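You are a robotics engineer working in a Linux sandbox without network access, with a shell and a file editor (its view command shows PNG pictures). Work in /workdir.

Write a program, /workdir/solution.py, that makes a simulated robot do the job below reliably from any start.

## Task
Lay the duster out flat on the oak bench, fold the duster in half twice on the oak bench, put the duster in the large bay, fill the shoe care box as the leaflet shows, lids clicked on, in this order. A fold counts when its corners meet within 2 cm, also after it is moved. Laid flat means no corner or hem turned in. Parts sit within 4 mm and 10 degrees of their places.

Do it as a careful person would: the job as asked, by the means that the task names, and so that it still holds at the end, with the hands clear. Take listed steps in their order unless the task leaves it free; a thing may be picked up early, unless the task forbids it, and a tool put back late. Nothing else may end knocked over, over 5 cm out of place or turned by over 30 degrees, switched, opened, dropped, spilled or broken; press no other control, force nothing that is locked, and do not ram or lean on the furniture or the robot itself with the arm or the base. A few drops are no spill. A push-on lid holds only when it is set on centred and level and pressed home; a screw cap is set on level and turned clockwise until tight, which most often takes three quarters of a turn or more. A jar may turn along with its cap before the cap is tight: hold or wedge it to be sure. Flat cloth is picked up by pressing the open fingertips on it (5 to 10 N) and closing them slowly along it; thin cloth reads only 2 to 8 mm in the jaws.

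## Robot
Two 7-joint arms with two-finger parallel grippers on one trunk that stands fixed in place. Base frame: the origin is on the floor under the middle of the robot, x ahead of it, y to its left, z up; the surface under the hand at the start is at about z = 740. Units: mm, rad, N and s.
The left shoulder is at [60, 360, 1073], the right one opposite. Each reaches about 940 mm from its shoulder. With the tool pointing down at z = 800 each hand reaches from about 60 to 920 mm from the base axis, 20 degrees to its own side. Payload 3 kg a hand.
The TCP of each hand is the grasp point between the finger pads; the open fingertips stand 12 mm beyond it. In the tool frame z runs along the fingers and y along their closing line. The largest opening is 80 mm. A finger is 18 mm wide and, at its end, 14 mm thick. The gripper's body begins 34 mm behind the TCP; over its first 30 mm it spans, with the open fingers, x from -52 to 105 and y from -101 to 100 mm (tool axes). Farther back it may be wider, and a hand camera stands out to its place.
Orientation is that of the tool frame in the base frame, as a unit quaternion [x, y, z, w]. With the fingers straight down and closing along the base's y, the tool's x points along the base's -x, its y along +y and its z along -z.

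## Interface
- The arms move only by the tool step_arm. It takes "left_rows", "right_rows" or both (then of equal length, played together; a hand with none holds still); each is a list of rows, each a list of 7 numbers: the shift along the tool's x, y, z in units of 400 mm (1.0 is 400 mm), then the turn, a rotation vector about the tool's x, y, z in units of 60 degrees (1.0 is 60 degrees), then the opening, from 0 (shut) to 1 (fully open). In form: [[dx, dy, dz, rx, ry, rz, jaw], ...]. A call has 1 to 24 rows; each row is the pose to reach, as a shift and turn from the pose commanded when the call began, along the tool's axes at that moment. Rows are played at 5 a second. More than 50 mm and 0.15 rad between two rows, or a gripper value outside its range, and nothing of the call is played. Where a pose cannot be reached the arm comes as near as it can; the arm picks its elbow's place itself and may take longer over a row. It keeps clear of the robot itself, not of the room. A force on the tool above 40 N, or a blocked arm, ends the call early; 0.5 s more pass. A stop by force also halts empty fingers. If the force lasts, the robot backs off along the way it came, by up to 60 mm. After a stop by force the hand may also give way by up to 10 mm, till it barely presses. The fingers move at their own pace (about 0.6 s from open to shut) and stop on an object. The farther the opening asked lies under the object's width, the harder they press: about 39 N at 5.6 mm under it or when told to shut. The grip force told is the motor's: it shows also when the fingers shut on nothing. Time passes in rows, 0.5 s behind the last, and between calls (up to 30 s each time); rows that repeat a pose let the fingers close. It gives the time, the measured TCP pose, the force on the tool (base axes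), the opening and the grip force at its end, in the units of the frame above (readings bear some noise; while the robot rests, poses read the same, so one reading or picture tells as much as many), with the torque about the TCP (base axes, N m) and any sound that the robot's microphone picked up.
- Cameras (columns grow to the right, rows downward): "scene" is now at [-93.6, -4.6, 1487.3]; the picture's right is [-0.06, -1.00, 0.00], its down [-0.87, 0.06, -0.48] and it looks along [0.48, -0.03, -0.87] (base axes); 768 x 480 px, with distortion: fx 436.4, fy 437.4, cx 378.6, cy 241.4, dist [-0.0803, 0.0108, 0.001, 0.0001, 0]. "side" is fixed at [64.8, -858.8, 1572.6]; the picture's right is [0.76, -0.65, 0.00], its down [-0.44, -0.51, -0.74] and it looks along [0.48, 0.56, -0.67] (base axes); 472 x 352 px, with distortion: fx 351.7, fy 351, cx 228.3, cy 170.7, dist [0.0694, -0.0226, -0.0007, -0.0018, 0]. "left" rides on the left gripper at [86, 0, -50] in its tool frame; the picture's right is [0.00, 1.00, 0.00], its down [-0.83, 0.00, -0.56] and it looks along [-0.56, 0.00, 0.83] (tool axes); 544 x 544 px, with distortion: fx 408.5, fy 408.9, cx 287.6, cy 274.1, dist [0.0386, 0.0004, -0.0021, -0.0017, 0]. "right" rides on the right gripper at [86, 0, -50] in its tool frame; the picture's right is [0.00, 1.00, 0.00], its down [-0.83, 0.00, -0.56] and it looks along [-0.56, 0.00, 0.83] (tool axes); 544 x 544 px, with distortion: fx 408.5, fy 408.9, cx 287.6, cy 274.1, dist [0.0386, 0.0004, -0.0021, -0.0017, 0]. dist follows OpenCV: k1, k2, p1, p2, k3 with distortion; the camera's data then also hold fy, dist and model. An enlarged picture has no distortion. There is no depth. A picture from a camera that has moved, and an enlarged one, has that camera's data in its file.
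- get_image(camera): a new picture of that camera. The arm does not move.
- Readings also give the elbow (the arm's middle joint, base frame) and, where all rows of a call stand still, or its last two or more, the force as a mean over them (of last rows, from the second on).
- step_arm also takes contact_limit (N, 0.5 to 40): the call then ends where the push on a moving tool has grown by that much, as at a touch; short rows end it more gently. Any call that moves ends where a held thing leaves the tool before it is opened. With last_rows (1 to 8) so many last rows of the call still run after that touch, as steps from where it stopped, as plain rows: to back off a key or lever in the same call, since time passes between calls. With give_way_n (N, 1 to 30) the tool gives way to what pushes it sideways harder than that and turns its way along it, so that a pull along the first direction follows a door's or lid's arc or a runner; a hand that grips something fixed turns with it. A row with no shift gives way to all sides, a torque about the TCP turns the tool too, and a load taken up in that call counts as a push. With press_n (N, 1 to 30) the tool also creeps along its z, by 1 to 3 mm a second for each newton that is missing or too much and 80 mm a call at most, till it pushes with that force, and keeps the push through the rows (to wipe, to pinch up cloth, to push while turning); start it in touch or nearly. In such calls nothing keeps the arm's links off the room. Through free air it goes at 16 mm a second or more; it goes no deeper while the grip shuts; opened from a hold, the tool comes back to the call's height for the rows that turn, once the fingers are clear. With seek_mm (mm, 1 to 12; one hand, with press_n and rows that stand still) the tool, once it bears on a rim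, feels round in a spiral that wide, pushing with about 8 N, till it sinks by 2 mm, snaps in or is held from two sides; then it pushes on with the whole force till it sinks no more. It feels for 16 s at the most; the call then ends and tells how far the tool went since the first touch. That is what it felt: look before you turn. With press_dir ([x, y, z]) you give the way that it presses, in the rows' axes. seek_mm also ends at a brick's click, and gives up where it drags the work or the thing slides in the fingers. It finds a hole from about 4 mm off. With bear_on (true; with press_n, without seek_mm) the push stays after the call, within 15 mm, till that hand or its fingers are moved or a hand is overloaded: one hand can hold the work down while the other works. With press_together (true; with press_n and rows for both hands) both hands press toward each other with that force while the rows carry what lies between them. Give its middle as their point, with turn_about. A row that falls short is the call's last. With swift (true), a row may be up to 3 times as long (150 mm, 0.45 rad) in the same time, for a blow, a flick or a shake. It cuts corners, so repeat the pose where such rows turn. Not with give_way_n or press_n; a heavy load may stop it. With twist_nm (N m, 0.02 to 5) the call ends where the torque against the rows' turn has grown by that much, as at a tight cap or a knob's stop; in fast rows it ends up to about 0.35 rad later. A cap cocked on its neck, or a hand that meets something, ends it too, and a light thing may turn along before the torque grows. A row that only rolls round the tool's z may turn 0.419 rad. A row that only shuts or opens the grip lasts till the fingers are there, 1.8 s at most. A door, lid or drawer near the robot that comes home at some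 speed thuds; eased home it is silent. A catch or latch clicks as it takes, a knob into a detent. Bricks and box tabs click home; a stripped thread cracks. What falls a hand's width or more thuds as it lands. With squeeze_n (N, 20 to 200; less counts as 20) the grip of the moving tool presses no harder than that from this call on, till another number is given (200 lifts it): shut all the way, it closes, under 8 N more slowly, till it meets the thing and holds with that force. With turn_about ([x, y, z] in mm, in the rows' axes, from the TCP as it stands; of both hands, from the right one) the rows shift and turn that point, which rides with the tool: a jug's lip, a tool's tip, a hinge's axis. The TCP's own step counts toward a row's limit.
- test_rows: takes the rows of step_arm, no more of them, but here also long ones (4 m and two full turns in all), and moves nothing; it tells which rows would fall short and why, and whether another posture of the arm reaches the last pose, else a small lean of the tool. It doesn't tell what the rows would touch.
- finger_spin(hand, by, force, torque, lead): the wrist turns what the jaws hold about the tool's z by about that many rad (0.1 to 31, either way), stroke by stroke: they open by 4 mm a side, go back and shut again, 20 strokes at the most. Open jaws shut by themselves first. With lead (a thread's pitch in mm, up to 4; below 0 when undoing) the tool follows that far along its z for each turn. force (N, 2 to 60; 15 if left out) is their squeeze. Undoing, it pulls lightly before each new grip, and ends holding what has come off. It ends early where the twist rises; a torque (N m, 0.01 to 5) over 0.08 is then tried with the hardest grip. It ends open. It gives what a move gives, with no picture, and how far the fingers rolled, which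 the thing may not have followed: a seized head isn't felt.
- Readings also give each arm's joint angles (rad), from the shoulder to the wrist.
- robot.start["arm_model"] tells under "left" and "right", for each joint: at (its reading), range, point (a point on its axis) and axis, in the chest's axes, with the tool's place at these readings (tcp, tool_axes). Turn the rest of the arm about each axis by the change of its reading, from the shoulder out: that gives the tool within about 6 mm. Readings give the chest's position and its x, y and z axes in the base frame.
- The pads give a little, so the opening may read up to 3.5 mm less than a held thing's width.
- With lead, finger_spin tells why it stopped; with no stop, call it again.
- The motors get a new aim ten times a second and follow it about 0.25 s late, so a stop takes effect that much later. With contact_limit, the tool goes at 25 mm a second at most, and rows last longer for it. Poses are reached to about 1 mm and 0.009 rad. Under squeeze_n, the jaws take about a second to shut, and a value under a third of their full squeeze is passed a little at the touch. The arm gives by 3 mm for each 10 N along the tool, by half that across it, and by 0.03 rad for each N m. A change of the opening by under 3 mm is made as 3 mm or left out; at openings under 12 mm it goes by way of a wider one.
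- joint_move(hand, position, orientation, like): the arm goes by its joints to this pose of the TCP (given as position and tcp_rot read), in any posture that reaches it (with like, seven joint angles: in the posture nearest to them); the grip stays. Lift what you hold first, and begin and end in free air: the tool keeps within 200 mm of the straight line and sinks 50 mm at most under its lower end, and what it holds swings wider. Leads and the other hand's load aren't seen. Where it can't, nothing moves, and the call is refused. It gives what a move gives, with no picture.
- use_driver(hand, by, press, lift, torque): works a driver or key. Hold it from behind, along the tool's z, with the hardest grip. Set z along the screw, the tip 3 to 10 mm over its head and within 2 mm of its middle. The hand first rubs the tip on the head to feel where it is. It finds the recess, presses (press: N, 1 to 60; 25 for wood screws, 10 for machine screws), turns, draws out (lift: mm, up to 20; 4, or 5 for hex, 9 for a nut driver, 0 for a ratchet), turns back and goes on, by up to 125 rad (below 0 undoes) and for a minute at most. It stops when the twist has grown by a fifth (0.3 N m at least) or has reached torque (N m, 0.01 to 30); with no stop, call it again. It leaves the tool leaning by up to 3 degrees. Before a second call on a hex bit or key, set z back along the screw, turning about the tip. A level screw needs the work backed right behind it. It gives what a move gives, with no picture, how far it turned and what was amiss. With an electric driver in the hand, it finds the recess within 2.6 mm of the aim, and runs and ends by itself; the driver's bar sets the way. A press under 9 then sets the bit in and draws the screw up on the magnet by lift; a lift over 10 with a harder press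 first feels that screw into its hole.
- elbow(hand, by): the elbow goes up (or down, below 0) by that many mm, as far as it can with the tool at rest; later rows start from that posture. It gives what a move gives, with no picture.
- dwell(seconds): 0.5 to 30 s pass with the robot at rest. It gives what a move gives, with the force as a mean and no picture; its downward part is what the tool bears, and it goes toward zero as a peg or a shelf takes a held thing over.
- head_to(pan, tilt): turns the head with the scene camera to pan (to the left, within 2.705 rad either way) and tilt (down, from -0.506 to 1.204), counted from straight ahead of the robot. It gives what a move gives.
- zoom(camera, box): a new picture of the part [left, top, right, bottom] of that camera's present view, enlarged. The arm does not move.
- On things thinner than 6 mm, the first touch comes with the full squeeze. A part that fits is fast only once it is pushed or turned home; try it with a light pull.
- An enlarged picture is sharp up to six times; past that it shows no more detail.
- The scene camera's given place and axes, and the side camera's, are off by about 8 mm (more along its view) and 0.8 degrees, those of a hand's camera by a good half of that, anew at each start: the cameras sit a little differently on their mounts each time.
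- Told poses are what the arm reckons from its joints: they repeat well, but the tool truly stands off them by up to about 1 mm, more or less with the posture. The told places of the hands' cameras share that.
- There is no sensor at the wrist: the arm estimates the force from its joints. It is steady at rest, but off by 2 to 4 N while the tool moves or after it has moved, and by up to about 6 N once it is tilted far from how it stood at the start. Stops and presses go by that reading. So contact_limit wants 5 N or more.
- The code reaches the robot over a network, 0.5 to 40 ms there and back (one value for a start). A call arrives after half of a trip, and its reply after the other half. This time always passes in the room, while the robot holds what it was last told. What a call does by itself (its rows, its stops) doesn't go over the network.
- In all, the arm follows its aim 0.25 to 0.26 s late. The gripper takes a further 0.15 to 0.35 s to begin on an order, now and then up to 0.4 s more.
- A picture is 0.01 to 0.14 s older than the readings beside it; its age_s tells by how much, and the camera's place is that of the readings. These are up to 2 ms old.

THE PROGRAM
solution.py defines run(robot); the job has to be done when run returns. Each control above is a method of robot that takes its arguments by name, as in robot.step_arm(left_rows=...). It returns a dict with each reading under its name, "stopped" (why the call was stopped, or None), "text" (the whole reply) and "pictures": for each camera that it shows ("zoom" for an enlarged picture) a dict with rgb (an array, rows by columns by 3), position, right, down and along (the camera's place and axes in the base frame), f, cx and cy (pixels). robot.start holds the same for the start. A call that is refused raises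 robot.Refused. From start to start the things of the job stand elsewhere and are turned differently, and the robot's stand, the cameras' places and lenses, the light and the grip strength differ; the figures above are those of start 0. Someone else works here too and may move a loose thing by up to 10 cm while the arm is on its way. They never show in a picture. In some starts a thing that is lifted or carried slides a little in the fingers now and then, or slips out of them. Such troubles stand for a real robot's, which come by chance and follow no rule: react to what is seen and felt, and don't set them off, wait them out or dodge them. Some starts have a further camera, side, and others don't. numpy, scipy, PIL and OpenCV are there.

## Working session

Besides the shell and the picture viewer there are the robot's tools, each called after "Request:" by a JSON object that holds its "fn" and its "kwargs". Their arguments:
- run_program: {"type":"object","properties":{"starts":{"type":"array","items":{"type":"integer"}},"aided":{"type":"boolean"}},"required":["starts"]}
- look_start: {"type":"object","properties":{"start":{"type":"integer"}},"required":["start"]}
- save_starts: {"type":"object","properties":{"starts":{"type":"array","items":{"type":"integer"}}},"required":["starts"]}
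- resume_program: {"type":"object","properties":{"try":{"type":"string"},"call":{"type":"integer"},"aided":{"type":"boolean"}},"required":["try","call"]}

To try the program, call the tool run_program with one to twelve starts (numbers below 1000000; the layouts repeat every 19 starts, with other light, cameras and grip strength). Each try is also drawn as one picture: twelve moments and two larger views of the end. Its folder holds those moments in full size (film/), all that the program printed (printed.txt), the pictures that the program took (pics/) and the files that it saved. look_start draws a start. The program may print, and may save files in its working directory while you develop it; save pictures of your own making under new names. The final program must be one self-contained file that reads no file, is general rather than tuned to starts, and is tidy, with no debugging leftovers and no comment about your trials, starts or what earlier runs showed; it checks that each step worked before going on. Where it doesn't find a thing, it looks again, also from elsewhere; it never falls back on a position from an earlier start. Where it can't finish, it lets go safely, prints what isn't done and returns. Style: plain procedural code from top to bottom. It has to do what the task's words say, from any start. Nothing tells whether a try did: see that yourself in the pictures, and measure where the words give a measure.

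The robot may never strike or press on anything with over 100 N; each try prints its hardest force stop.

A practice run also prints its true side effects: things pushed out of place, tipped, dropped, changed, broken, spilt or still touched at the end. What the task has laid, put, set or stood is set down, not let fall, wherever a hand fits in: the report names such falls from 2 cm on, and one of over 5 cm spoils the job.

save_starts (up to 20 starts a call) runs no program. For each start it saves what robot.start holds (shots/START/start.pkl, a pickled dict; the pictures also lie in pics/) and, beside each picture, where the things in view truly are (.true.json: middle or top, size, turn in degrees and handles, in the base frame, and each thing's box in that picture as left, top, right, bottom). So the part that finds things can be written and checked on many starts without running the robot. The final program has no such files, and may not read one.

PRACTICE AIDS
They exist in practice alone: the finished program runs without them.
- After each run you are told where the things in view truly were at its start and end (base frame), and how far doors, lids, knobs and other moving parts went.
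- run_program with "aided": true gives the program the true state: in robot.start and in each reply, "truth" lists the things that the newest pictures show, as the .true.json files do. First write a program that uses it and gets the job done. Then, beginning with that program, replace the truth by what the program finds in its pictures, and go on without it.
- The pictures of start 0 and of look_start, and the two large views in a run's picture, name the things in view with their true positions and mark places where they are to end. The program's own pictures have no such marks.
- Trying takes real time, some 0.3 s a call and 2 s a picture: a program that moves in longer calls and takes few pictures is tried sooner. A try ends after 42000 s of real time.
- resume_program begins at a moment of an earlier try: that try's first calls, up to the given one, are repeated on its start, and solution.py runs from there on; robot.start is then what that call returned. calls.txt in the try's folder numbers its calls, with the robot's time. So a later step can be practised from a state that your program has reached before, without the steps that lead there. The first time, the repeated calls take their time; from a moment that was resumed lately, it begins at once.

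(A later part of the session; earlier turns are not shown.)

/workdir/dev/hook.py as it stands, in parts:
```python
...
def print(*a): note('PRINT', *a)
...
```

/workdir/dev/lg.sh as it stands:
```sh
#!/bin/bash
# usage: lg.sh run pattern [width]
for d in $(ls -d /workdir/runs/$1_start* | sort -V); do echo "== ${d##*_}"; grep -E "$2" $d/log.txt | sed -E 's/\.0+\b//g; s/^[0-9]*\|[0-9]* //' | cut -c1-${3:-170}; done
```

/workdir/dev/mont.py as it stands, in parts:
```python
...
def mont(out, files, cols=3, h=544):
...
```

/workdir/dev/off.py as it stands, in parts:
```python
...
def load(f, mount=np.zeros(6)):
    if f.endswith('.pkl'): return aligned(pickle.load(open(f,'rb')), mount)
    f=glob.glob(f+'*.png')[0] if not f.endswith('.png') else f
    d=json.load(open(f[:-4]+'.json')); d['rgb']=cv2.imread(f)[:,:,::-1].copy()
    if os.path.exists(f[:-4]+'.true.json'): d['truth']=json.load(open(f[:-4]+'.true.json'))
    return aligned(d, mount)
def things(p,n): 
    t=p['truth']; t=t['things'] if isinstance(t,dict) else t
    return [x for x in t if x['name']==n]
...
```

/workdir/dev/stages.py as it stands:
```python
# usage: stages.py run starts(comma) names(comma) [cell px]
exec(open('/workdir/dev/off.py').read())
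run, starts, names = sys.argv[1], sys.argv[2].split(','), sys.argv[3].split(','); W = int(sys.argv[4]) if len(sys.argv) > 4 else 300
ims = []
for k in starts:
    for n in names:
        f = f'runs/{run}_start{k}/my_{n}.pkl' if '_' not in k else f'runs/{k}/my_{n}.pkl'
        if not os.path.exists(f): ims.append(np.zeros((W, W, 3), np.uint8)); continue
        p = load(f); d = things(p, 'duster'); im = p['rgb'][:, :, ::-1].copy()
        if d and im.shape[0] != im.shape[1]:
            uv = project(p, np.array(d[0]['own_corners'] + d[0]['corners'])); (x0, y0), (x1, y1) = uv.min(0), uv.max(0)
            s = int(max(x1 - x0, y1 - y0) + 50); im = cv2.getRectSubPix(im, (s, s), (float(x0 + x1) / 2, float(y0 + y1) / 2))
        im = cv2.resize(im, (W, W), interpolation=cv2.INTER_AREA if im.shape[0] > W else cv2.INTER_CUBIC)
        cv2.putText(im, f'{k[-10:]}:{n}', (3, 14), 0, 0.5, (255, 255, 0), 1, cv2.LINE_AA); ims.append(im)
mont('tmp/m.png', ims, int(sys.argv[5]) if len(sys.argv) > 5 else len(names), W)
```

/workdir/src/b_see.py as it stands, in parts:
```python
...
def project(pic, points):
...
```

Request:
{"fn": "run_program", "kwargs": {"starts": [0,2,3,6,9,12,13,15], "aided": true}}

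```text
start 0: the program ran to its end; ended at 131 s after 71 calls; force stops 0; side effects: none; picture: runs/034_start0/film.png
truly, at the start (base frame, mm): duster middle [439.0, -38.0, 758.0], its own corners [[504.0, -127.0, 757.0], [449.0, -74.0, 741.0], [364.0, -21.0, 741.0], [402.0, -136.0, 746.0]], 27% lying open; oak bench top [645.0, -62.0, 740.0], turned -90.0 degrees; large bay top [488.0, -406.0, 748.0], turned -96.0 degrees; shoe care box middle [550.0, -412.0, 758.0], turned -96.0 degrees; polish tin middle [471.0, 247.0, 755.0], turned -94.0 degrees; polish tin middle [482.0, 397.0, 755.0], turned -94.0 degrees; polish tin middle [476.0, 322.0, 755.0], turned -94.0 degrees; polish dauber middle [692.0, 326.0, 790.0], turned -94.0 degrees; polish dauber middle [697.0, 386.0, 790.0], turned -94.0 degrees; shining brush middle [631.0, 270.0, 763.0], turned -94.0 degrees; polish lid middle [561.0, 316.0, 750.0], turned -94.0 degrees; polish lid middle [555.0, 241.0, 750.0], turned -94.0 degrees; polish lid middle [567.0, 390.0, 750.0], turned -94.0 degrees; polish tray middle [576.0, 315.0, 756.0], turned -94.0 degrees; shoe care leaflet middle [775.0, -62.0, 873.0], turned -90.0 degrees
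truly, at the end (base frame, mm): duster middle [492.0, -403.0, 754.0], its own corners [[436.0, -322.0, 753.0], [470.0, -317.0, 751.0], [427.0, -325.0, 755.0], [471.0, -325.0, 762.0]], 25% lying open; oak bench top [645.0, -62.0, 740.0], turned -90.0 degrees; large bay top [488.0, -406.0, 748.0], turned -96.0 degrees; shoe care box middle [550.0, -412.0, 758.0], turned -96.0 degrees; polish tin middle [471.0, 247.0, 755.0], turned -94.0 degrees; polish tin middle [482.0, 397.0, 755.0], turned -94.0 degrees; polish tin middle [476.0, 322.0, 755.0], turned -94.0 degrees; polish dauber middle [692.0, 326.0, 790.0], turned -94.0 degrees; polish dauber middle [697.0, 386.0, 790.0], turned -94.0 degrees; shining brush middle [631.0, 270.0, 763.0], turned -94.0 degrees; polish lid middle [561.0, 316.0, 750.0], turned -94.0 degrees; polish lid middle [555.0, 241.0, 750.0], turned -94.0 degrees; polish lid middle [567.0, 390.0, 750.0], turned -94.0 degrees; polish tray middle [576.0, 315.0, 756.0], turned -94.0 degrees; yellow t-shirt middle [742.0, 549.0, 772.0], its own corners (two of the hem, then the upper outer ends) [[821.0, 553.0, 741.0], [749.0, 545.0, 741.0], [693.0, 648.0, 741.0], [796.0, 472.0, 741.0]], the middle of its top edge [658.0, 572.0, 745.0], 20% lying open

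start 2: the program ran to its end; ended at 143 s after 73 calls; force stops 0; side effects: none; picture: runs/034_start2/film.png
truly, at the start (base frame, mm): duster middle [539.0, 62.0, 758.0], its own corners [[604.0, -27.0, 757.0], [549.0, 26.0, 741.0], [464.0, 79.0, 741.0], [502.0, -36.0, 746.0]], 27% lying open; oak bench top [745.0, 38.0, 740.0], turned -90.0 degrees; large bay top [617.0, -260.0, 748.0], turned -98.0 degrees; shoe care box middle [679.0, -268.0, 758.0], turned -98.0 degrees; polish tin middle [560.0, 293.0, 755.0], turned -90.0 degrees; polish tin middle [560.0, 443.0, 755.0], turned -90.0 degrees; polish tin middle [560.0, 368.0, 755.0], turned -90.0 degrees; polish dauber middle [775.0, 388.0, 790.0], turned -90.0 degrees; polish dauber middle [775.0, 448.0, 790.0], turned -90.0 degrees; shining brush middle [718.0, 328.0, 763.0], turned -90.0 degrees; polish lid middle [645.0, 368.0, 750.0], turned -90.0 degrees; polish lid middle [645.0, 293.0, 750.0], turned -90.0 degrees; polish lid middle [645.0, 443.0, 750.0], turned -90.0 degrees; shoe care leaflet middle [875.0, 38.0, 873.0], turned -90.0 degrees
truly, at the end (base frame, mm): duster middle [598.0, -271.0, 758.0], its own corners [[551.0, -207.0, 759.0], [558.0, -181.0, 751.0], [540.0, -219.0, 762.0], [575.0, -206.0, 765.0]], 23% lying open; oak bench top [745.0, 38.0, 740.0], turned -90.0 degrees; large bay top [617.0, -260.0, 748.0], turned -98.0 degrees; shoe care box middle [679.0, -268.0, 758.0], turned -98.0 degrees; polish tin middle [560.0, 293.0, 755.0], turned -90.0 degrees; polish tin middle [560.0, 443.0, 755.0], turned -90.0 degrees; polish tin middle [560.0, 368.0, 755.0], turned -90.0 degrees; polish dauber middle [775.0, 388.0, 790.0], turned -90.0 degrees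; polish dauber middle [775.0, 448.0, 790.0], turned -90.0 degrees; shining brush middle [718.0, 328.0, 763.0], turned -90.0 degrees; polish lid middle [645.0, 368.0, 750.0], turned -90.0 degrees; polish lid middle [645.0, 293.0, 750.0], turned -90.0 degrees; polish lid middle [645.0, 443.0, 750.0], turned -90.0 degrees; polish tray middle [660.0, 368.0, 756.0], turned -90.0 degrees; yellow t-shirt middle [842.0, 649.0, 772.0], its own corners (two of the hem, then the upper outer ends) [[921.0, 653.0, 741.0], [849.0, 645.0, 741.0], [793.0, 748.0, 741.0], [896.0, 572.0, 741.0]], the middle of its top edge [758.0, 672.0, 745.0], 20% lying open

start 3: the program ran to its end; ended at 132 s after 72 calls; force stops 0; side effects: none; picture: runs/034_start3/film.png
truly, at the start (base frame, mm): duster middle [539.0, -38.0, 758.0], its own corners [[604.0, -127.0, 757.0], [549.0, -74.0, 741.0], [464.0, -21.0, 741.0], [502.0, -136.0, 746.0]], 27% lying open; oak bench top [745.0, -62.0, 740.0], turned -90.0 degrees; large bay top [568.0, -354.0, 748.0], turned -105.0 degrees; shoe care box middle [629.0, -370.0, 758.0], turned -105.0 degrees; polish tin middle [574.0, 218.0, 755.0], turned -91.0 degrees; polish tin middle [576.0, 368.0, 755.0], turned -91.0 degrees; polish tin middle [575.0, 293.0, 755.0], turned -91.0 degrees; polish dauber middle [790.0, 310.0, 790.0], turned -91.0 degrees; polish dauber middle [791.0, 370.0, 790.0], turned -91.0 degrees; shining brush middle [733.0, 251.0, 763.0], turned -91.0 degrees; polish lid middle [660.0, 292.0, 750.0], turned -91.0 degrees; polish lid middle [659.0, 217.0, 750.0], turned -91.0 degrees; polish lid middle [661.0, 367.0, 750.0], turned -91.0 degrees; polish tray middle [675.0, 292.0, 756.0], turned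 -91.0 degrees; shoe care leaflet middle [875.0, -62.0, 873.0], turned -90.0 degrees
truly, at the end (base frame, mm): duster middle [566.0, -353.0, 753.0], its own corners [[505.0, -271.0, 754.0], [543.0, -272.0, 751.0], [504.0, -274.0, 750.0], [523.0, -285.0, 766.0]], 26% lying open; oak bench top [745.0, -62.0, 740.0], turned -90.0 degrees; large bay top [568.0, -354.0, 748.0], turned -105.0 degrees; shoe care box middle [629.0, -370.0, 758.0], turned -105.0 degrees; polish tin middle [574.0, 218.0, 755.0], turned -91.0 degrees; polish tin middle [576.0, 368.0, 755.0], turned -91.0 degrees; polish tin middle [575.0, 293.0, 755.0], turned -91.0 degrees; polish dauber middle [790.0, 310.0, 790.0], turned -91.0 degrees; polish dauber middle [791.0, 370.0, 790.0], turned -91.0 degrees; shining brush middle [733.0, 251.0, 763.0], turned -91.0 degrees; polish lid middle [660.0, 292.0, 750.0], turned -91.0 degrees; polish lid middle [659.0, 217.0, 750.0], turned -91.0 degrees; polish lid middle [661.0, 367.0, 750.0], turned -91.0 degrees; polish tray middle [675.0, 292.0, 756.0], turned -91.0 degrees; yellow t-shirt middle [842.0, 549.0, 772.0], its own corners (two of the hem, then the upper outer ends) [[921.0, 553.0, 741.0], [849.0, 545.0, 741.0], [793.0, 648.0, 741.0], [896.0, 472.0, 741.0]], the middle of its top edge [758.0, 572.0, 745.0], 20% lying open

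start 6: the program ran to its end; ended at 127 s after 72 calls; force stops 0; side effects: none; picture: runs/034_start6/film.png
truly, at the start (base frame, mm): duster middle [439.0, 12.0, 758.0], its own corners [[504.0, -77.0, 757.0], [449.0, -24.0, 741.0], [364.0, 29.0, 741.0], [402.0, -86.0, 746.0]], 27% lying open; oak bench top [645.0, -12.0, 740.0], turned -90.0 degrees; large bay top [481.0, -314.0, 748.0], turned -121.0 degrees; shoe care box middle [535.0, -346.0, 758.0], turned -121.0 degrees; polish tin middle [474.0, 269.0, 755.0], turned -90.0 degrees; polish tin middle [473.0, 419.0, 755.0], turned -90.0 degrees; polish tin middle [473.0, 344.0, 755.0], turned -90.0 degrees; polish dauber middle [688.0, 366.0, 790.0], turned -90.0 degrees; polish dauber middle [688.0, 426.0, 790.0], turned -90.0 degrees; shining brush middle [632.0, 305.0, 763.0], turned -90.0 degrees; polish lid middle [558.0, 344.0, 750.0], turned -90.0 degrees; polish lid middle [559.0, 269.0, 750.0], turned -90.0 degrees; polish lid middle [558.0, 419.0, 750.0], turned -90.0 degrees; polish tray middle [573.0, 345.0, 756.0], turned -90.0 degrees; shoe care leaflet middle [775.0, -12.0, 873.0], turned -90.0 degrees
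truly, at the end (base frame, mm): duster middle [484.0, -316.0, 753.0], its own corners [[447.0, -222.0, 754.0], [500.0, -229.0, 750.0], [441.0, -226.0, 753.0], [476.0, -241.0, 768.0]], 27% lying open; oak bench top [645.0, -12.0, 740.0], turned -90.0 degrees; large bay top [481.0, -314.0, 748.0], turned -121.0 degrees; shoe care box middle [535.0, -346.0, 758.0], turned -121.0 degrees; polish tin middle [474.0, 269.0, 755.0], turned -90.0 degrees; polish tin middle [473.0, 419.0, 755.0], turned -90.0 degrees; polish tin middle [473.0, 344.0, 755.0], turned -90.0 degrees; polish dauber middle [688.0, 366.0, 790.0], turned -90.0 degrees; polish dauber middle [688.0, 426.0, 790.0], turned -90.0 degrees; shining brush middle [632.0, 305.0, 763.0], turned -90.0 degrees; polish lid middle [558.0, 344.0, 750.0], turned -90.0 degrees; polish lid middle [559.0, 269.0, 750.0], turned -90.0 degrees; polish lid middle [558.0, 419.0, 750.0], turned -90.0 degrees; polish tray middle [573.0, 345.0, 756.0], turned -90.0 degrees; yellow t-shirt middle [742.0, 599.0, 772.0], its own corners (two of the hem, then the upper outer ends) [[821.0, 603.0, 741.0], [749.0, 595.0, 741.0], [693.0, 698.0, 741.0], [796.0, 522.0, 741.0]], the middle of its top edge [658.0, 622.0, 745.0], 20% lying open

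start 9: the program ran to its end; ended at 132 s after 71 calls; force stops 0; side effects: none; picture: runs/034_start9/film.png
truly, at the start (base frame, mm): duster middle [489.0, 62.0, 758.0], its own corners [[554.0, -27.0, 757.0], [499.0, 26.0, 741.0], [414.0, 79.0, 741.0], [452.0, -36.0, 746.0]], 27% lying open; oak bench top [695.0, 38.0, 740.0], turned -90.0 degrees; large bay top [555.0, -264.0, 748.0], turned -121.0 degrees; shoe care box middle [609.0, -296.0, 758.0], turned -121.0 degrees; polish tin middle [538.0, 334.0, 755.0], turned -93.0 degrees; polish tin middle [546.0, 484.0, 755.0], turned -93.0 degrees; polish tin middle [542.0, 409.0, 755.0], turned -93.0 degrees; polish dauber middle [758.0, 418.0, 790.0], turned -93.0 degrees; polish dauber middle [761.0, 478.0, 790.0], turned -93.0 degrees; shining brush middle [698.0, 361.0, 763.0], turned -93.0 degrees; polish lid middle [627.0, 405.0, 750.0], turned -93.0 degrees; polish lid middle [623.0, 330.0, 750.0], turned -93.0 degrees; polish lid middle [631.0, 480.0, 750.0], turned -93.0 degrees; polish tray middle [642.0, 404.0, 756.0], turned -93.0 degrees; shoe care leaflet middle [835.0, 43.0, 873.0], turned -90.0 degrees
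truly, at the end (base frame, mm): duster middle [562.0, -267.0, 754.0], its own corners [[526.0, -172.0, 753.0], [566.0, -182.0, 749.0], [529.0, -175.0, 752.0], [552.0, -186.0, 760.0]], 25% lying open; oak bench top [695.0, 38.0, 740.0], turned -90.0 degrees; large bay top [555.0, -264.0, 748.0], turned -121.0 degrees; shoe care box middle [609.0, -296.0, 758.0], turned -121.0 degrees; polish tin middle [538.0, 334.0, 755.0], turned -93.0 degrees; polish tin middle [546.0, 484.0, 755.0], turned -93.0 degrees; polish tin middle [542.0, 409.0, 755.0], turned -93.0 degrees; polish dauber middle [758.0, 418.0, 790.0], turned -93.0 degrees; polish dauber middle [761.0, 478.0, 790.0], turned -93.0 degrees; shining brush middle [698.0, 361.0, 763.0], turned -93.0 degrees; polish lid middle [627.0, 405.0, 750.0], turned -93.0 degrees; polish lid middle [623.0, 330.0, 750.0], turned -93.0 degrees; polish lid middle [631.0, 480.0, 750.0], turned -93.0 degrees; polish tray middle [642.0, 404.0, 756.0], turned -93.0 degrees; yellow t-shirt middle [792.0, 649.0, 772.0], its own corners (two of the hem, then the upper outer ends) [[871.0, 653.0, 741.0], [799.0, 645.0, 741.0], [743.0, 748.0, 741.0], [846.0, 572.0, 741.0]], the middle of its top edge [708.0, 672.0, 745.0], 20% lying open

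start 12: the program ran to its end; ended at 129 s after 71 calls; force stops 0; side effects: none; picture: runs/034_start12/film.png
truly, at the start (base frame, mm): duster middle [439.0, -138.0, 758.0], its own corners [[504.0, -227.0, 757.0], [449.0, -174.0, 741.0], [364.0, -121.0, 741.0], [402.0, -236.0, 746.0]], 27% lying open; oak bench top [645.0, -162.0, 740.0], turned -90.0 degrees; large bay top [458.0, -450.0, 748.0], turned -115.0 degrees; shoe care box middle [515.0, -475.0, 758.0], turned -115.0 degrees; polish tin middle [458.0, 122.0, 755.0], turned -94.0 degrees; polish tin middle [469.0, 272.0, 755.0], turned -94.0 degrees; polish tin middle [464.0, 197.0, 755.0], turned -94.0 degrees; polish dauber middle [680.0, 201.0, 790.0], turned -94.0 degrees; polish dauber middle [684.0, 261.0, 790.0], turned -94.0 degrees; shining brush middle [618.0, 145.0, 763.0], turned -94.0 degrees; polish lid middle [549.0, 190.0, 750.0], turned -94.0 degrees; polish lid middle [543.0, 116.0, 750.0], turned -94.0 degrees; polish lid middle [554.0, 265.0, 750.0], turned -94.0 degrees; shoe care leaflet middle [788.0, -174.0, 873.0], turned -92.0 degrees; polish tray middle [563.0, 189.0, 756.0], turned -94.0 degrees
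truly, at the end (base frame, mm): duster middle [466.0, -452.0, 753.0], its own corners [[434.0, -360.0, 755.0], [461.0, -363.0, 750.0], [424.0, -363.0, 749.0], [459.0, -380.0, 765.0]], 26% lying open; oak bench top [645.0, -162.0, 740.0], turned -90.0 degrees; large bay top [458.0, -450.0, 748.0], turned -115.0 degrees; shoe care box middle [515.0, -475.0, 758.0], turned -115.0 degrees; polish tin middle [458.0, 130.0, 755.0], turned -94.0 degrees; polish tin middle [469.0, 279.0, 755.0], turned -94.0 degrees; polish tin middle [463.0, 204.0, 755.0], turned -94.0 degrees; polish dauber middle [679.0, 208.0, 790.0], turned -94.0 degrees; polish dauber middle [684.0, 268.0, 790.0], turned -94.0 degrees; shining brush middle [618.0, 153.0, 763.0], turned -94.0 degrees; polish lid middle [548.0, 198.0, 750.0], turned -94.0 degrees; polish lid middle [543.0, 124.0, 750.0], turned -94.0 degrees; polish lid middle [554.0, 273.0, 750.0], turned -94.0 degrees; polish tray middle [563.0, 197.0, 756.0], turned -94.0 degrees; yellow t-shirt middle [742.0, 449.0, 772.0], its own corners (two of the hem, then the upper outer ends) [[821.0, 453.0, 741.0], [749.0, 445.0, 741.0], [693.0, 548.0, 741.0], [797.0, 372.0, 741.0]], the middle of its top edge [658.0, 472.0, 745.0], 20% lying open; shoe care leaflet middle [788.0, -174.0, 873.0], turned -92.0 degrees

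start 13: the program ran to its end; ended at 127 s after 72 calls; force stops 0; side effects: none; picture: runs/034_start13/film.png
truly, at the start (base frame, mm): duster middle [489.0, -38.0, 758.0], its own corners [[554.0, -127.0, 757.0], [499.0, -74.0, 741.0], [414.0, -21.0, 741.0], [452.0, -136.0, 746.0]], 27% lying open; oak bench top [695.0, -62.0, 740.0], turned -90.0 degrees; large bay top [545.0, -414.0, 748.0], turned -86.0 degrees; shoe care box middle [607.0, -409.0, 758.0], turned -86.0 degrees; polish tin middle [508.0, 211.0, 755.0], turned -93.0 degrees; polish tin middle [515.0, 360.0, 755.0], turned -93.0 degrees; polish tin middle [511.0, 285.0, 755.0], turned -93.0 degrees; polish dauber middle [727.0, 296.0, 790.0], turned -93.0 degrees; polish dauber middle [730.0, 356.0, 790.0], turned -93.0 degrees; shining brush middle [667.0, 238.0, 763.0], turned -93.0 degrees; polish lid middle [596.0, 282.0, 750.0], turned -93.0 degrees; polish lid middle [593.0, 207.0, 750.0], turned -93.0 degrees; polish lid middle [600.0, 357.0, 750.0], turned -93.0 degrees; polish tray middle [611.0, 281.0, 756.0], turned -93.0 degrees; shoe care leaflet middle [825.0, -62.0, 873.0], turned -90.0 degrees
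truly, at the end (base frame, mm): duster middle [540.0, -414.0, 754.0], its own corners [[467.0, -341.0, 749.0], [482.0, -344.0, 751.0], [476.0, -346.0, 749.0], [478.0, -365.0, 767.0]], 26% lying open; oak bench top [695.0, -62.0, 740.0], turned -90.0 degrees; large bay top [545.0, -414.0, 748.0], turned -86.0 degrees; shoe care box middle [607.0, -409.0, 758.0], turned -86.0 degrees; polish tin middle [508.0, 211.0, 755.0], turned -93.0 degrees; polish tin middle [515.0, 360.0, 755.0], turned -93.0 degrees; polish tin middle [511.0, 285.0, 755.0], turned -93.0 degrees; polish dauber middle [727.0, 296.0, 790.0], turned -93.0 degrees; polish dauber middle [730.0, 356.0, 790.0], turned -93.0 degrees; shining brush middle [667.0, 238.0, 763.0], turned -93.0 degrees; polish lid middle [596.0, 282.0, 750.0], turned -93.0 degrees; polish lid middle [593.0, 207.0, 750.0], turned -93.0 degrees; polish lid middle [600.0, 357.0, 750.0], turned -93.0 degrees; polish tray middle [611.0, 281.0, 756.0], turned -93.0 degrees; yellow t-shirt middle [792.0, 549.0, 772.0], its own corners (two of the hem, then the upper outer ends) [[871.0, 553.0, 741.0], [799.0, 545.0, 741.0], [743.0, 647.0, 741.0], [847.0, 472.0, 741.0]], the middle of its top edge [708.0, 571.0, 745.0], 20% lying open

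start 15: the program ran to its end; ended at 136 s after 72 calls; force stops 0; side effects: none; picture: runs/034_start15/film.png
truly, at the start (base frame, mm): duster middle [589.0, 12.0, 758.0], its own corners [[654.0, -77.0, 757.0], [599.0, -23.0, 741.0], [514.0, 29.0, 741.0], [552.0, -86.0, 746.0]], 27% lying open; oak bench top [795.0, -12.0, 740.0], turned -90.0 degrees; large bay top [605.0, -251.0, 748.0], turned -112.0 degrees; shoe care box middle [664.0, -274.0, 758.0], turned -112.0 degrees; polish tin middle [608.0, 295.0, 755.0], turned -98.0 degrees; polish tin middle [629.0, 443.0, 755.0], turned -98.0 degrees; polish tin middle [619.0, 369.0, 755.0], turned -98.0 degrees; polish dauber middle [835.0, 359.0, 790.0], turned -98.0 degrees; polish dauber middle [843.0, 418.0, 790.0], turned -98.0 degrees; shining brush middle [770.0, 307.0, 763.0], turned -98.0 degrees; polish lid middle [703.0, 357.0, 750.0], turned -98.0 degrees; polish lid middle [692.0, 283.0, 750.0], turned -98.0 degrees; polish lid middle [713.0, 431.0, 750.0], turned -98.0 degrees; polish tray middle [718.0, 355.0, 756.0], turned -98.0 degrees
truly, at the end (base frame, mm): duster middle [604.0, -255.0, 755.0], its own corners [[544.0, -186.0, 760.0], [594.0, -169.0, 752.0], [547.0, -168.0, 754.0], [564.0, -174.0, 763.0]], 26% lying open; oak bench top [795.0, -12.0, 740.0], turned -90.0 degrees; large bay top [605.0, -251.0, 748.0], turned -112.0 degrees; shoe care box middle [664.0, -274.0, 758.0], turned -112.0 degrees; polish tin middle [608.0, 295.0, 755.0], turned -98.0 degrees; polish tin middle [629.0, 443.0, 755.0], turned -98.0 degrees; polish tin middle [619.0, 369.0, 755.0], turned -98.0 degrees; polish dauber middle [835.0, 359.0, 790.0], turned -98.0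 degrees; polish dauber middle [843.0, 418.0, 790.0], turned -98.0 degrees; shining brush middle [770.0, 307.0, 763.0], turned -98.0 degrees; polish lid middle [703.0, 357.0, 750.0], turned -98.0 degrees; polish lid middle [692.0, 283.0, 750.0], turned -98.0 degrees; polish lid middle [713.0, 431.0, 750.0], turned -98.0 degrees; polish tray middle [718.0, 355.0, 756.0], turned -98.0 degrees; yellow t-shirt middle [892.0, 599.0, 772.0], its own corners (two of the hem, then the upper outer ends) [[971.0, 604.0, 741.0], [899.0, 595.0, 741.0], [843.0, 698.0, 741.0], [946.0, 522.0, 741.0]], the middle of its top edge [808.0, 622.0, 745.0], 20% lying open
```

```bash
cd /workdir; dev/lg.sh 034 "VARIANT|ERR|END [Ac]|DRAG|SLID|TEXT|free|Error|hang"; python3 dev/stages.py 034 0,2,3,6,9,12,13,15 f,h2,i,s,l,m1 200 6
```

```text
== start0
VARIANT A 0.50 12
ERR1 [-6,-27,15] [3,8,0]
DRAG [[-21,-7,8],[-25,-8,14],[2,2,0],[1,2,0]]
hang True [2.9,3.8]
free True {'left': [[-6, 80, 749], [15, 43, 741]]} held {'left': '[-0.90,13.1,6.6]'}
ERR2 xy 43 3d 43 [[2,9,12],[-10,33,4],[-21,37,5]] tcp [-25.7,6.4,53.7]
ERR2 xy 43 3d 44 [[3,9,12],[-10,33,3],[-21,38,4]]
SLID [-1.3,-0.86,0] -1 change [[-1,1,0],[0,1,0],[0,1,0]]
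DRAG [[10,-4,1],[2,2,1],[1,3,-1],[1,2,0]]
END A 80 xy 44 3d 45 [[-8,-2,11],[-9,33,2],[-12,42,4]] change [[-12,-11,-1],[-1,-1,-1],[6,3,0]] at [[-76,-57],[61,-63],[91,56],[-69,73]]
== start2
VARIANT centre 0.50 12
ERR1 [-8,-30,16] [4,2,11]
  TEXT stopped in row 12 (right hand): the held thing left the tool; the commanded pose is now the measured one
  TEXT stopped in row 3 (left hand): the held thing left the tool; the commanded pose is now the measured one
DRAG [[-15,-5,1],[-23,-18,24],[12,8,0],[7,4,0]]
hang True [4.5,1.9]
free True {'left': [[-19, 50, 741], [9, 73, 741]]} held {'left': '[0.70,4.2,6.8]'}
ERR2 xy 43 3d 43 [[-25,-10,15],[-21,12,3],[-38,-20,0]] tcp [-40.1,-12.4,52.3]
ERR2 xy 44 3d 44 [[-22,-2,13],[-22,16,2],[-40,-19,0]]
SLID [-2.2,0.86,0] -1.6 change [[0,3,0],[1,3,-1],[-1,1,0]]
DRAG [[-1,-5,1],[-3,-5,0],[-3,1,0],[-2,-3,0]]
END centre 65 xy 42 3d 43 [[-22,-20,14],[-27,3,8],[-40,13,11]] change [[0,-17,1],[-4,-12,6],[-1,34,11]] at [[-62,-84],[59,-53],[44,62],[-69,69]]
== start3
VARIANT A 0.60 12
ERR1 [1,-15,20] [5,10,7]
DRAG [[-28,-18,2],[-29,-12,21],[1,-2,0],[2,-3,0]]
hang True [3.3,4]
free True {'left': [[-10, 93, 741], [13, 54, 742]]} held {'left': '[0.40,4.2,8.2]'}
ERR2 xy 45 3d 45 [[-13,14,26],[-2,39,8],[-21,40,0]] tcp [-27.5,18.6,51.6]
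ERR2 xy 47 3d 47 [[-9,19,15],[-4,42,4],[-23,41,0]]
SLID [-1.9,-4.1,0] -2.2 change [[-1,0,0],[0,0,1],[0,0,0]]
  TEXT stopped in row 15 (right hand): the held thing left the tool; the commanded pose is now the measured one
DRAG [[1,-1,1],[2,2,1],[2,3,0],[2,2,0]]
END A 80 xy 39 3d 39 [[-18,16,15],[-9,37,3],[-12,37,-1]] change [[-9,-3,0],[-5,-5,-1],[11,-4,-1]] at [[-72,-74],[69,-63],[78,67],[-83,63]]
== start6
VARIANT centre 0.60 12
ERR1 [-4,-29,16] [10,17,6]
  TEXT stopped in row 10 (right hand): the held thing left the tool; the commanded pose is now the measured one
DRAG [[-28,-8,3],[-30,-21,25],[1,1,0],[1,1,0]]
hang True [4.9,1.8]
free True {'left': [[-33, 119, 745], [3, 78, 741]]} held {'left': '[-0.90,2.3,7.1]'}
ERR2 xy 55 3d 56 [[-25,6,21],[-19,52,9],[-35,43,0]] tcp [-34.8,19.2,52.8]
ERR2 xy 60 3d 60 [[-22,11,16],[-23,55,2],[-37,43,0]]
SLID [-0.38,1.7,0] -0.31 change [[0,9,2],[-1,-1,0],[0,-1,0]]
DRAG [[1,-4,0],[1,-4,0],[1,-3,0],[0,-4,0]]
END centre 65 xy 59 3d 59 [[-23,14,18],[-21,49,4],[-28,52,3]] change [[-3,0,2],[-6,-9,2],[3,4,3]] at [[-68,-77],[73,-60],[66,73],[-77,60]]
== start9
VARIANT A 0.50 22
ERR1 [0,-22,15] [7,26,7]
DRAG [[-24,-16,-7],[-15,-5,14],[4,0,-2],[1,-3,0]]
hang True [4.2,1.5]
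free True {'left': [[-6, 105, 749], [9, 73, 741]]} held {'left': '[2.8,16.7,-7.1]'}
ERR2 xy 37 3d 38 [[-10,8,12],[-10,36,6],[-13,33,3]] tcp [-22.1,-0.20,53]
ERR2 xy 39 3d 39 [[-7,9,8],[-11,37,5],[-13,33,3]]
SLID [-9.4,3.8,0] 2 change [[-3,-4,0],[-1,1,0],[-1,0,0]]
DRAG [[0,3,-1],[-1,2,0],[-2,1,0],[-1,2,0]]
END A 80 xy 41 3d 41 [[-11,10,11],[-12,39,4],[-13,35,3]] change [[-5,0,3],[-4,1,-1],[-3,1,0]] at [[-60,-74],[73,-66],[90,61],[-73,63]]
== start12
VARIANT centre 0.50 22
ERR1 [-3,-18,22] [6,9,8]
DRAG [[-31,-17,1],[-28,-24,24],[3,-3,0],[3,-4,0]]
hang True [3.2,3.1]
free True {'left': [[-38, 78, 741], [-12, 72, 744]]} held {'left': '[-2.7,3,8.4]'}
ERR2 xy 31 3d 34 [[-12,1,23],[-5,31,12],[-23,8,-2]] tcp [-29.3,1.1,50.9]
ERR2 xy 36 3d 36 [[-10,5,16],[-8,35,2],[-23,5,0]]
SLID [-0.83,2.4,0] -0.19 change [[-1,-1,2],[0,1,3],[1,1,0]]
DRAG [[3,-8,-1],[4,-7,0],[2,-6,0],[3,-6,0]]
END centre 65 xy 39 3d 42 [[-16,-5,15],[-9,26,5],[-16,34,-1]] change [[-6,-10,-1],[-2,-9,3],[7,28,-1]] at [[-70,-69],[74,-66],[78,68],[-67,63]]
== start13
VARIANT A 0.60 22
ERR1 [-4,-28,16] [1,8,12]
  TEXT stopped in row 8 (right hand): the held thing left the tool; the commanded pose is now the measured one
DRAG [[-38,-4,3],[-22,-13,17],[2,2,0],[2,1,0]]
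hang True [3.1,0]
free True {'left': [[0, 92, 741], [3, 87, 744]]} held {'left': '[-4.6,23.9,3]'}
ERR2 xy 24 3d 31 [[-9,-3,23],[9,13,3],[-3,5,-1]] tcp [-14.9,-21.8,52.3]
ERR2 xy 20 3d 27 [[-5,-1,17],[7,15,-1],[-4,5,-1]]
SLID [-1.6,1.3,0] 1.5 change [[1,-1,0],[2,-1,0],[1,1,0]]
DRAG [[-4,-6,0],[-3,-5,0],[-2,-4,0],[-2,-3,0]]
END A 80 xy 26 3d 32 [[-21,5,16],[4,15,-2],[-2,6,-2]] change [[-16,6,-1],[-3,0,-1],[2,1,-1]] at [[-72,77],[-68,-76],[67,-70],[82,61]]
== start15
VARIANT centre 0.60 22
ERR1 [-2,-8,11] [5,12,7]
DRAG [[-26,-15,6],[-27,-16,14],[0,-1,0],[1,-1,0]]
hang True [2.7,4]
free True {'left': [[1, 85, 749], [23, 44, 741]]} held {'left': '[1,5.9,1.1]'}
ERR2 xy 51 3d 52 [[-13,26,15],[-22,46,12],[-20,43,4]] tcp [-31.4,18.2,52.7]
ERR2 xy 54 3d 54 [[-11,29,13],[-24,48,9],[-20,43,5]]
SLID [-1.6,14.6,0] -12.1 change [[-4,0,0],[-5,1,3],[0,1,-2]]
DRAG [[-1,-1,0],[0,-3,1],[0,-2,1],[-1,-2,1]]
END centre 65 xy 53 3d 53 [[-16,26,11],[-34,40,8],[-17,44,2]] change [[-6,-3,-2],[-11,-8,-1],[2,1,-3]] at [[-68,-84],[66,-50],[72,66],[-86,54]]
```

View /workdir/tmp/m.png

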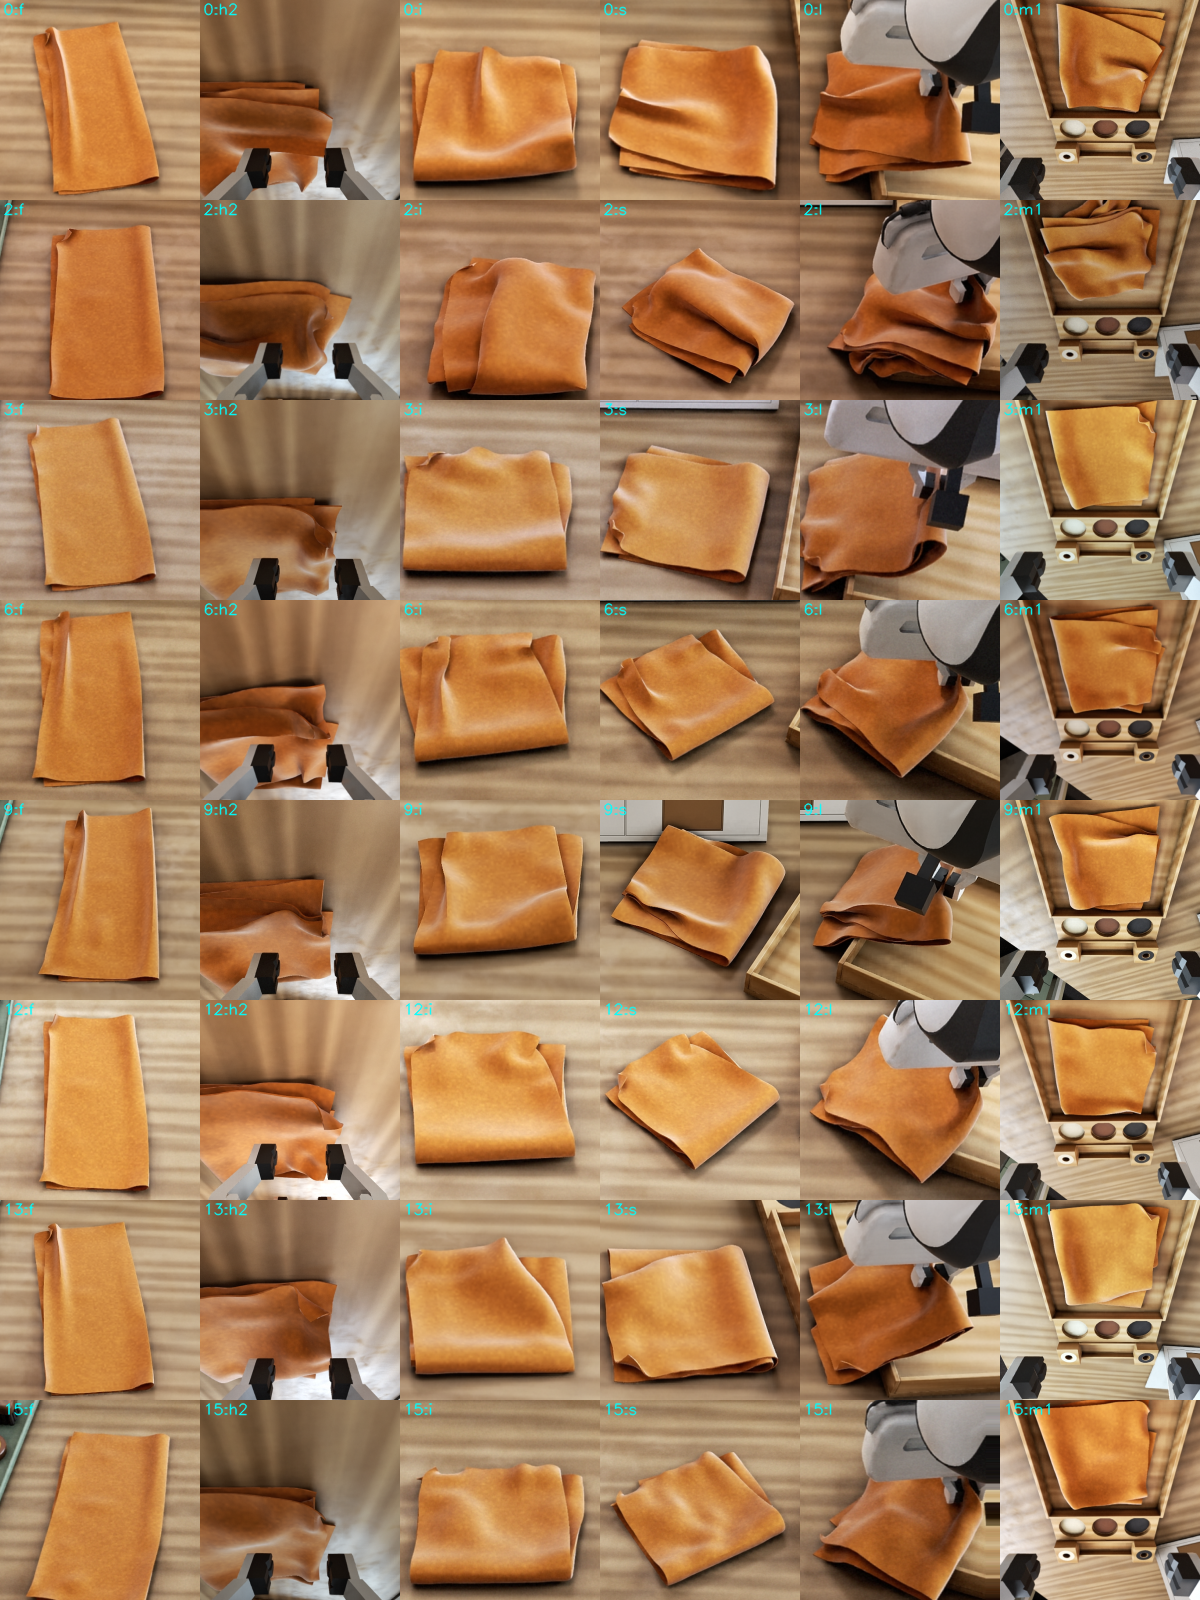

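```bash
cd /workdir
cat dev/off.py; cat > tmp/v.py <<'E'
exec(open('/workdir/dev/off.py').read())
ims=[]
for r,k in [('033',0),('033',3),('033',9),('033',13),('034',2),('034',6)]:
    p=load(f'runs/{r}_start{k}/my_b.pkl'); d=things(p,'duster')[0]; c=np.array(d['own_corners']); print(c.tolist(), d['top_z'], p['rgb'].shape)
    for i in (0,3):
        uv=project(p,c[i][None])[0]; im=cv2.getRectSubPix(p['rgb'][:,:,::-1].copy(),(110,110),(float(uv[0]),float(uv[1]))); im=cv2.resize(im,(260,260),interpolation=cv2.INTER_CUBIC); cv2.circle(im,(130,130),3,(255,0,0),1); ims.append(im)
mont('tmp/m.png', ims[0::2]+ims[1::2], 6, 260)
E
python3 tmp/v.py; grep -h "pinch0\|laid\|span" runs/033_start{0,3}/log.txt | head -12 | cut -c1-150
```

```text
import os, sys, glob, pickle, json, re, time
os.chdir('/workdir')
for _f in sorted(glob.glob('src/[a-e]_*.py')): exec(open(_f).read())
sys.path.insert(0,'dev'); from mont import mont
np.set_printoptions(precision=2, suppress=True, linewidth=200)
def note(*a, **k): pass
def load(f, mount=np.zeros(6)):
    if f.endswith('.pkl'): return aligned(pickle.load(open(f,'rb')), mount)
    f=glob.glob(f+'*.png')[0] if not f.endswith('.png') else f
    d=json.load(open(f[:-4]+'.json')); d['rgb']=cv2.imread(f)[:,:,::-1].copy()
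    if os.path.exists(f[:-4]+'.true.json'): d['truth']=json.load(open(f[:-4]+'.true.json'))
    return aligned(d, mount)
def things(p,n): 
    t=p['truth']; t=t['things'] if isinstance(t,dict) else t
    return [x for x in t if x['name']==n]
def draw(pic, items, crop=None, k=2):
    im=cv2.resize(pic['rgb'][:,:,::-1],None,fx=k,fy=k,interpolation=cv2.INTER_CUBIC); al=[]
    for model,pose in items:
        uv=(project(pic,placed(model[:,:3],pose))+.5)*k-.5; al.append(uv)
        for u,v in uv: cv2.circle(im,(int(round(u*8)),int(round(v*8))),9,(0,255,0),-1,cv2.LINE_AA,3)
    if crop:
        al=np.vstack(al); c=(al.min(0)+al.max(0))/2; s=int((al.max(0)-al.min(0)).max()+crop)
        im=cv2.getRectSubPix(im,(s,s),tuple(map(float,c)))
    return im
def radial(pic, pose, rs, blur=0.8):
    return np.array([np.sqrt(edge_strength(pic, ring(r,0,n=120), pose, blur)[0]).mean() for r in rs])
def peaks(xs, v): return [(round(float(xs[i]),2), round(float(v[i]),2)) for i in range(1,len(v)-1) if v[i]>v[i-1] and v[i]>=v[i+1] and v[i]>0.15]
NAME={'tin':'polish tin','lid':'polish lid','brush':'shining brush','dauber':'polish dauber'}
[[583.0, 156.0, 741.0], [292.0, 164.0, 741.0], [280.0, -128.0, 747.0], [568.0, -120.0, 741.0]] 752.0 (480, 768, 3)
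[[681.0, 134.0, 742.0], [391.0, 141.0, 741.0], [380.0, -153.0, 747.0], [672.0, -145.0, 741.0]] 750.0 (480, 768, 3)
[[624.0, 182.0, 742.0], [333.0, 182.0, 741.0], [330.0, -111.0, 747.0], [620.0, -94.0, 741.0]] 754.0 (480, 768, 3)
[[624.0, 118.0, 743.0], [332.0, 123.0, 741.0], [324.0, -169.0, 747.0], [615.0, -156.0, 741.0]] 753.0 (480, 768, 3)
[[677.0, 164.0, 744.0], [384.0, 169.0, 741.0], [374.0, -124.0, 746.0], [664.0, -114.0, 741.0]] 752.0 (480, 768, 3)
[[583.0, 129.0, 741.0], [291.0, 146.0, 741.0], [273.0, -149.0, 747.0], [561.0, -142.0, 741.0]] 753.0 (480, 768, 3)
7|10 pinch0 left [494.6,-121.9,756.2] F [-0.10,-0.30,6.4] open 1.8 39.1
12|19 pinch0 right [413.3,-127.8,753.3] F [0.80,0.20,7.2] open 2.3 39.1
14|26 span 255 262.7 [1.8,2.3] [[1.4,-3.8,0.90],[0.60,2.0,-1.0]]
16|33 laid left [555.7,143.2,763.7] F [1.7,0.10,3.7] open 1.8 39.2
16|33 laid right [554.3,-114.1,762.6] F [-0.40,-0.10,0.30] open 2.3 38.9
23|46 pinch0 left [569.5,144.8,753.8] F [4.3,-2.7,6.1] open 2.3 39.0
23|46 pinch0 right [307.0,152.5,753.5] F [0.00,-3.4,6.2] open 2.3 39.5
7|11 pinch0 left [596.0,-121.5,756.0] F [-2.8,1.2,7.0] open 1.9 31.0
12|21 pinch0 right [542.0,-134.2,753.5] F [-0.70,-0.20,5.0] open 2.4 31.3
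14|28 span 255 259.1 [1.8,2.2] [[0.00,-2.9,-0.90],[-0.80,3.0,0.70]]
16|34 laid left [656.2,119.1,762.7] F [-1.0,-0.40,1.8] open 1.8 31.3
16|34 laid right [655.5,-135.1,762.3] F [-1.2,-0.30,0.90] open 2.2 31.4
```

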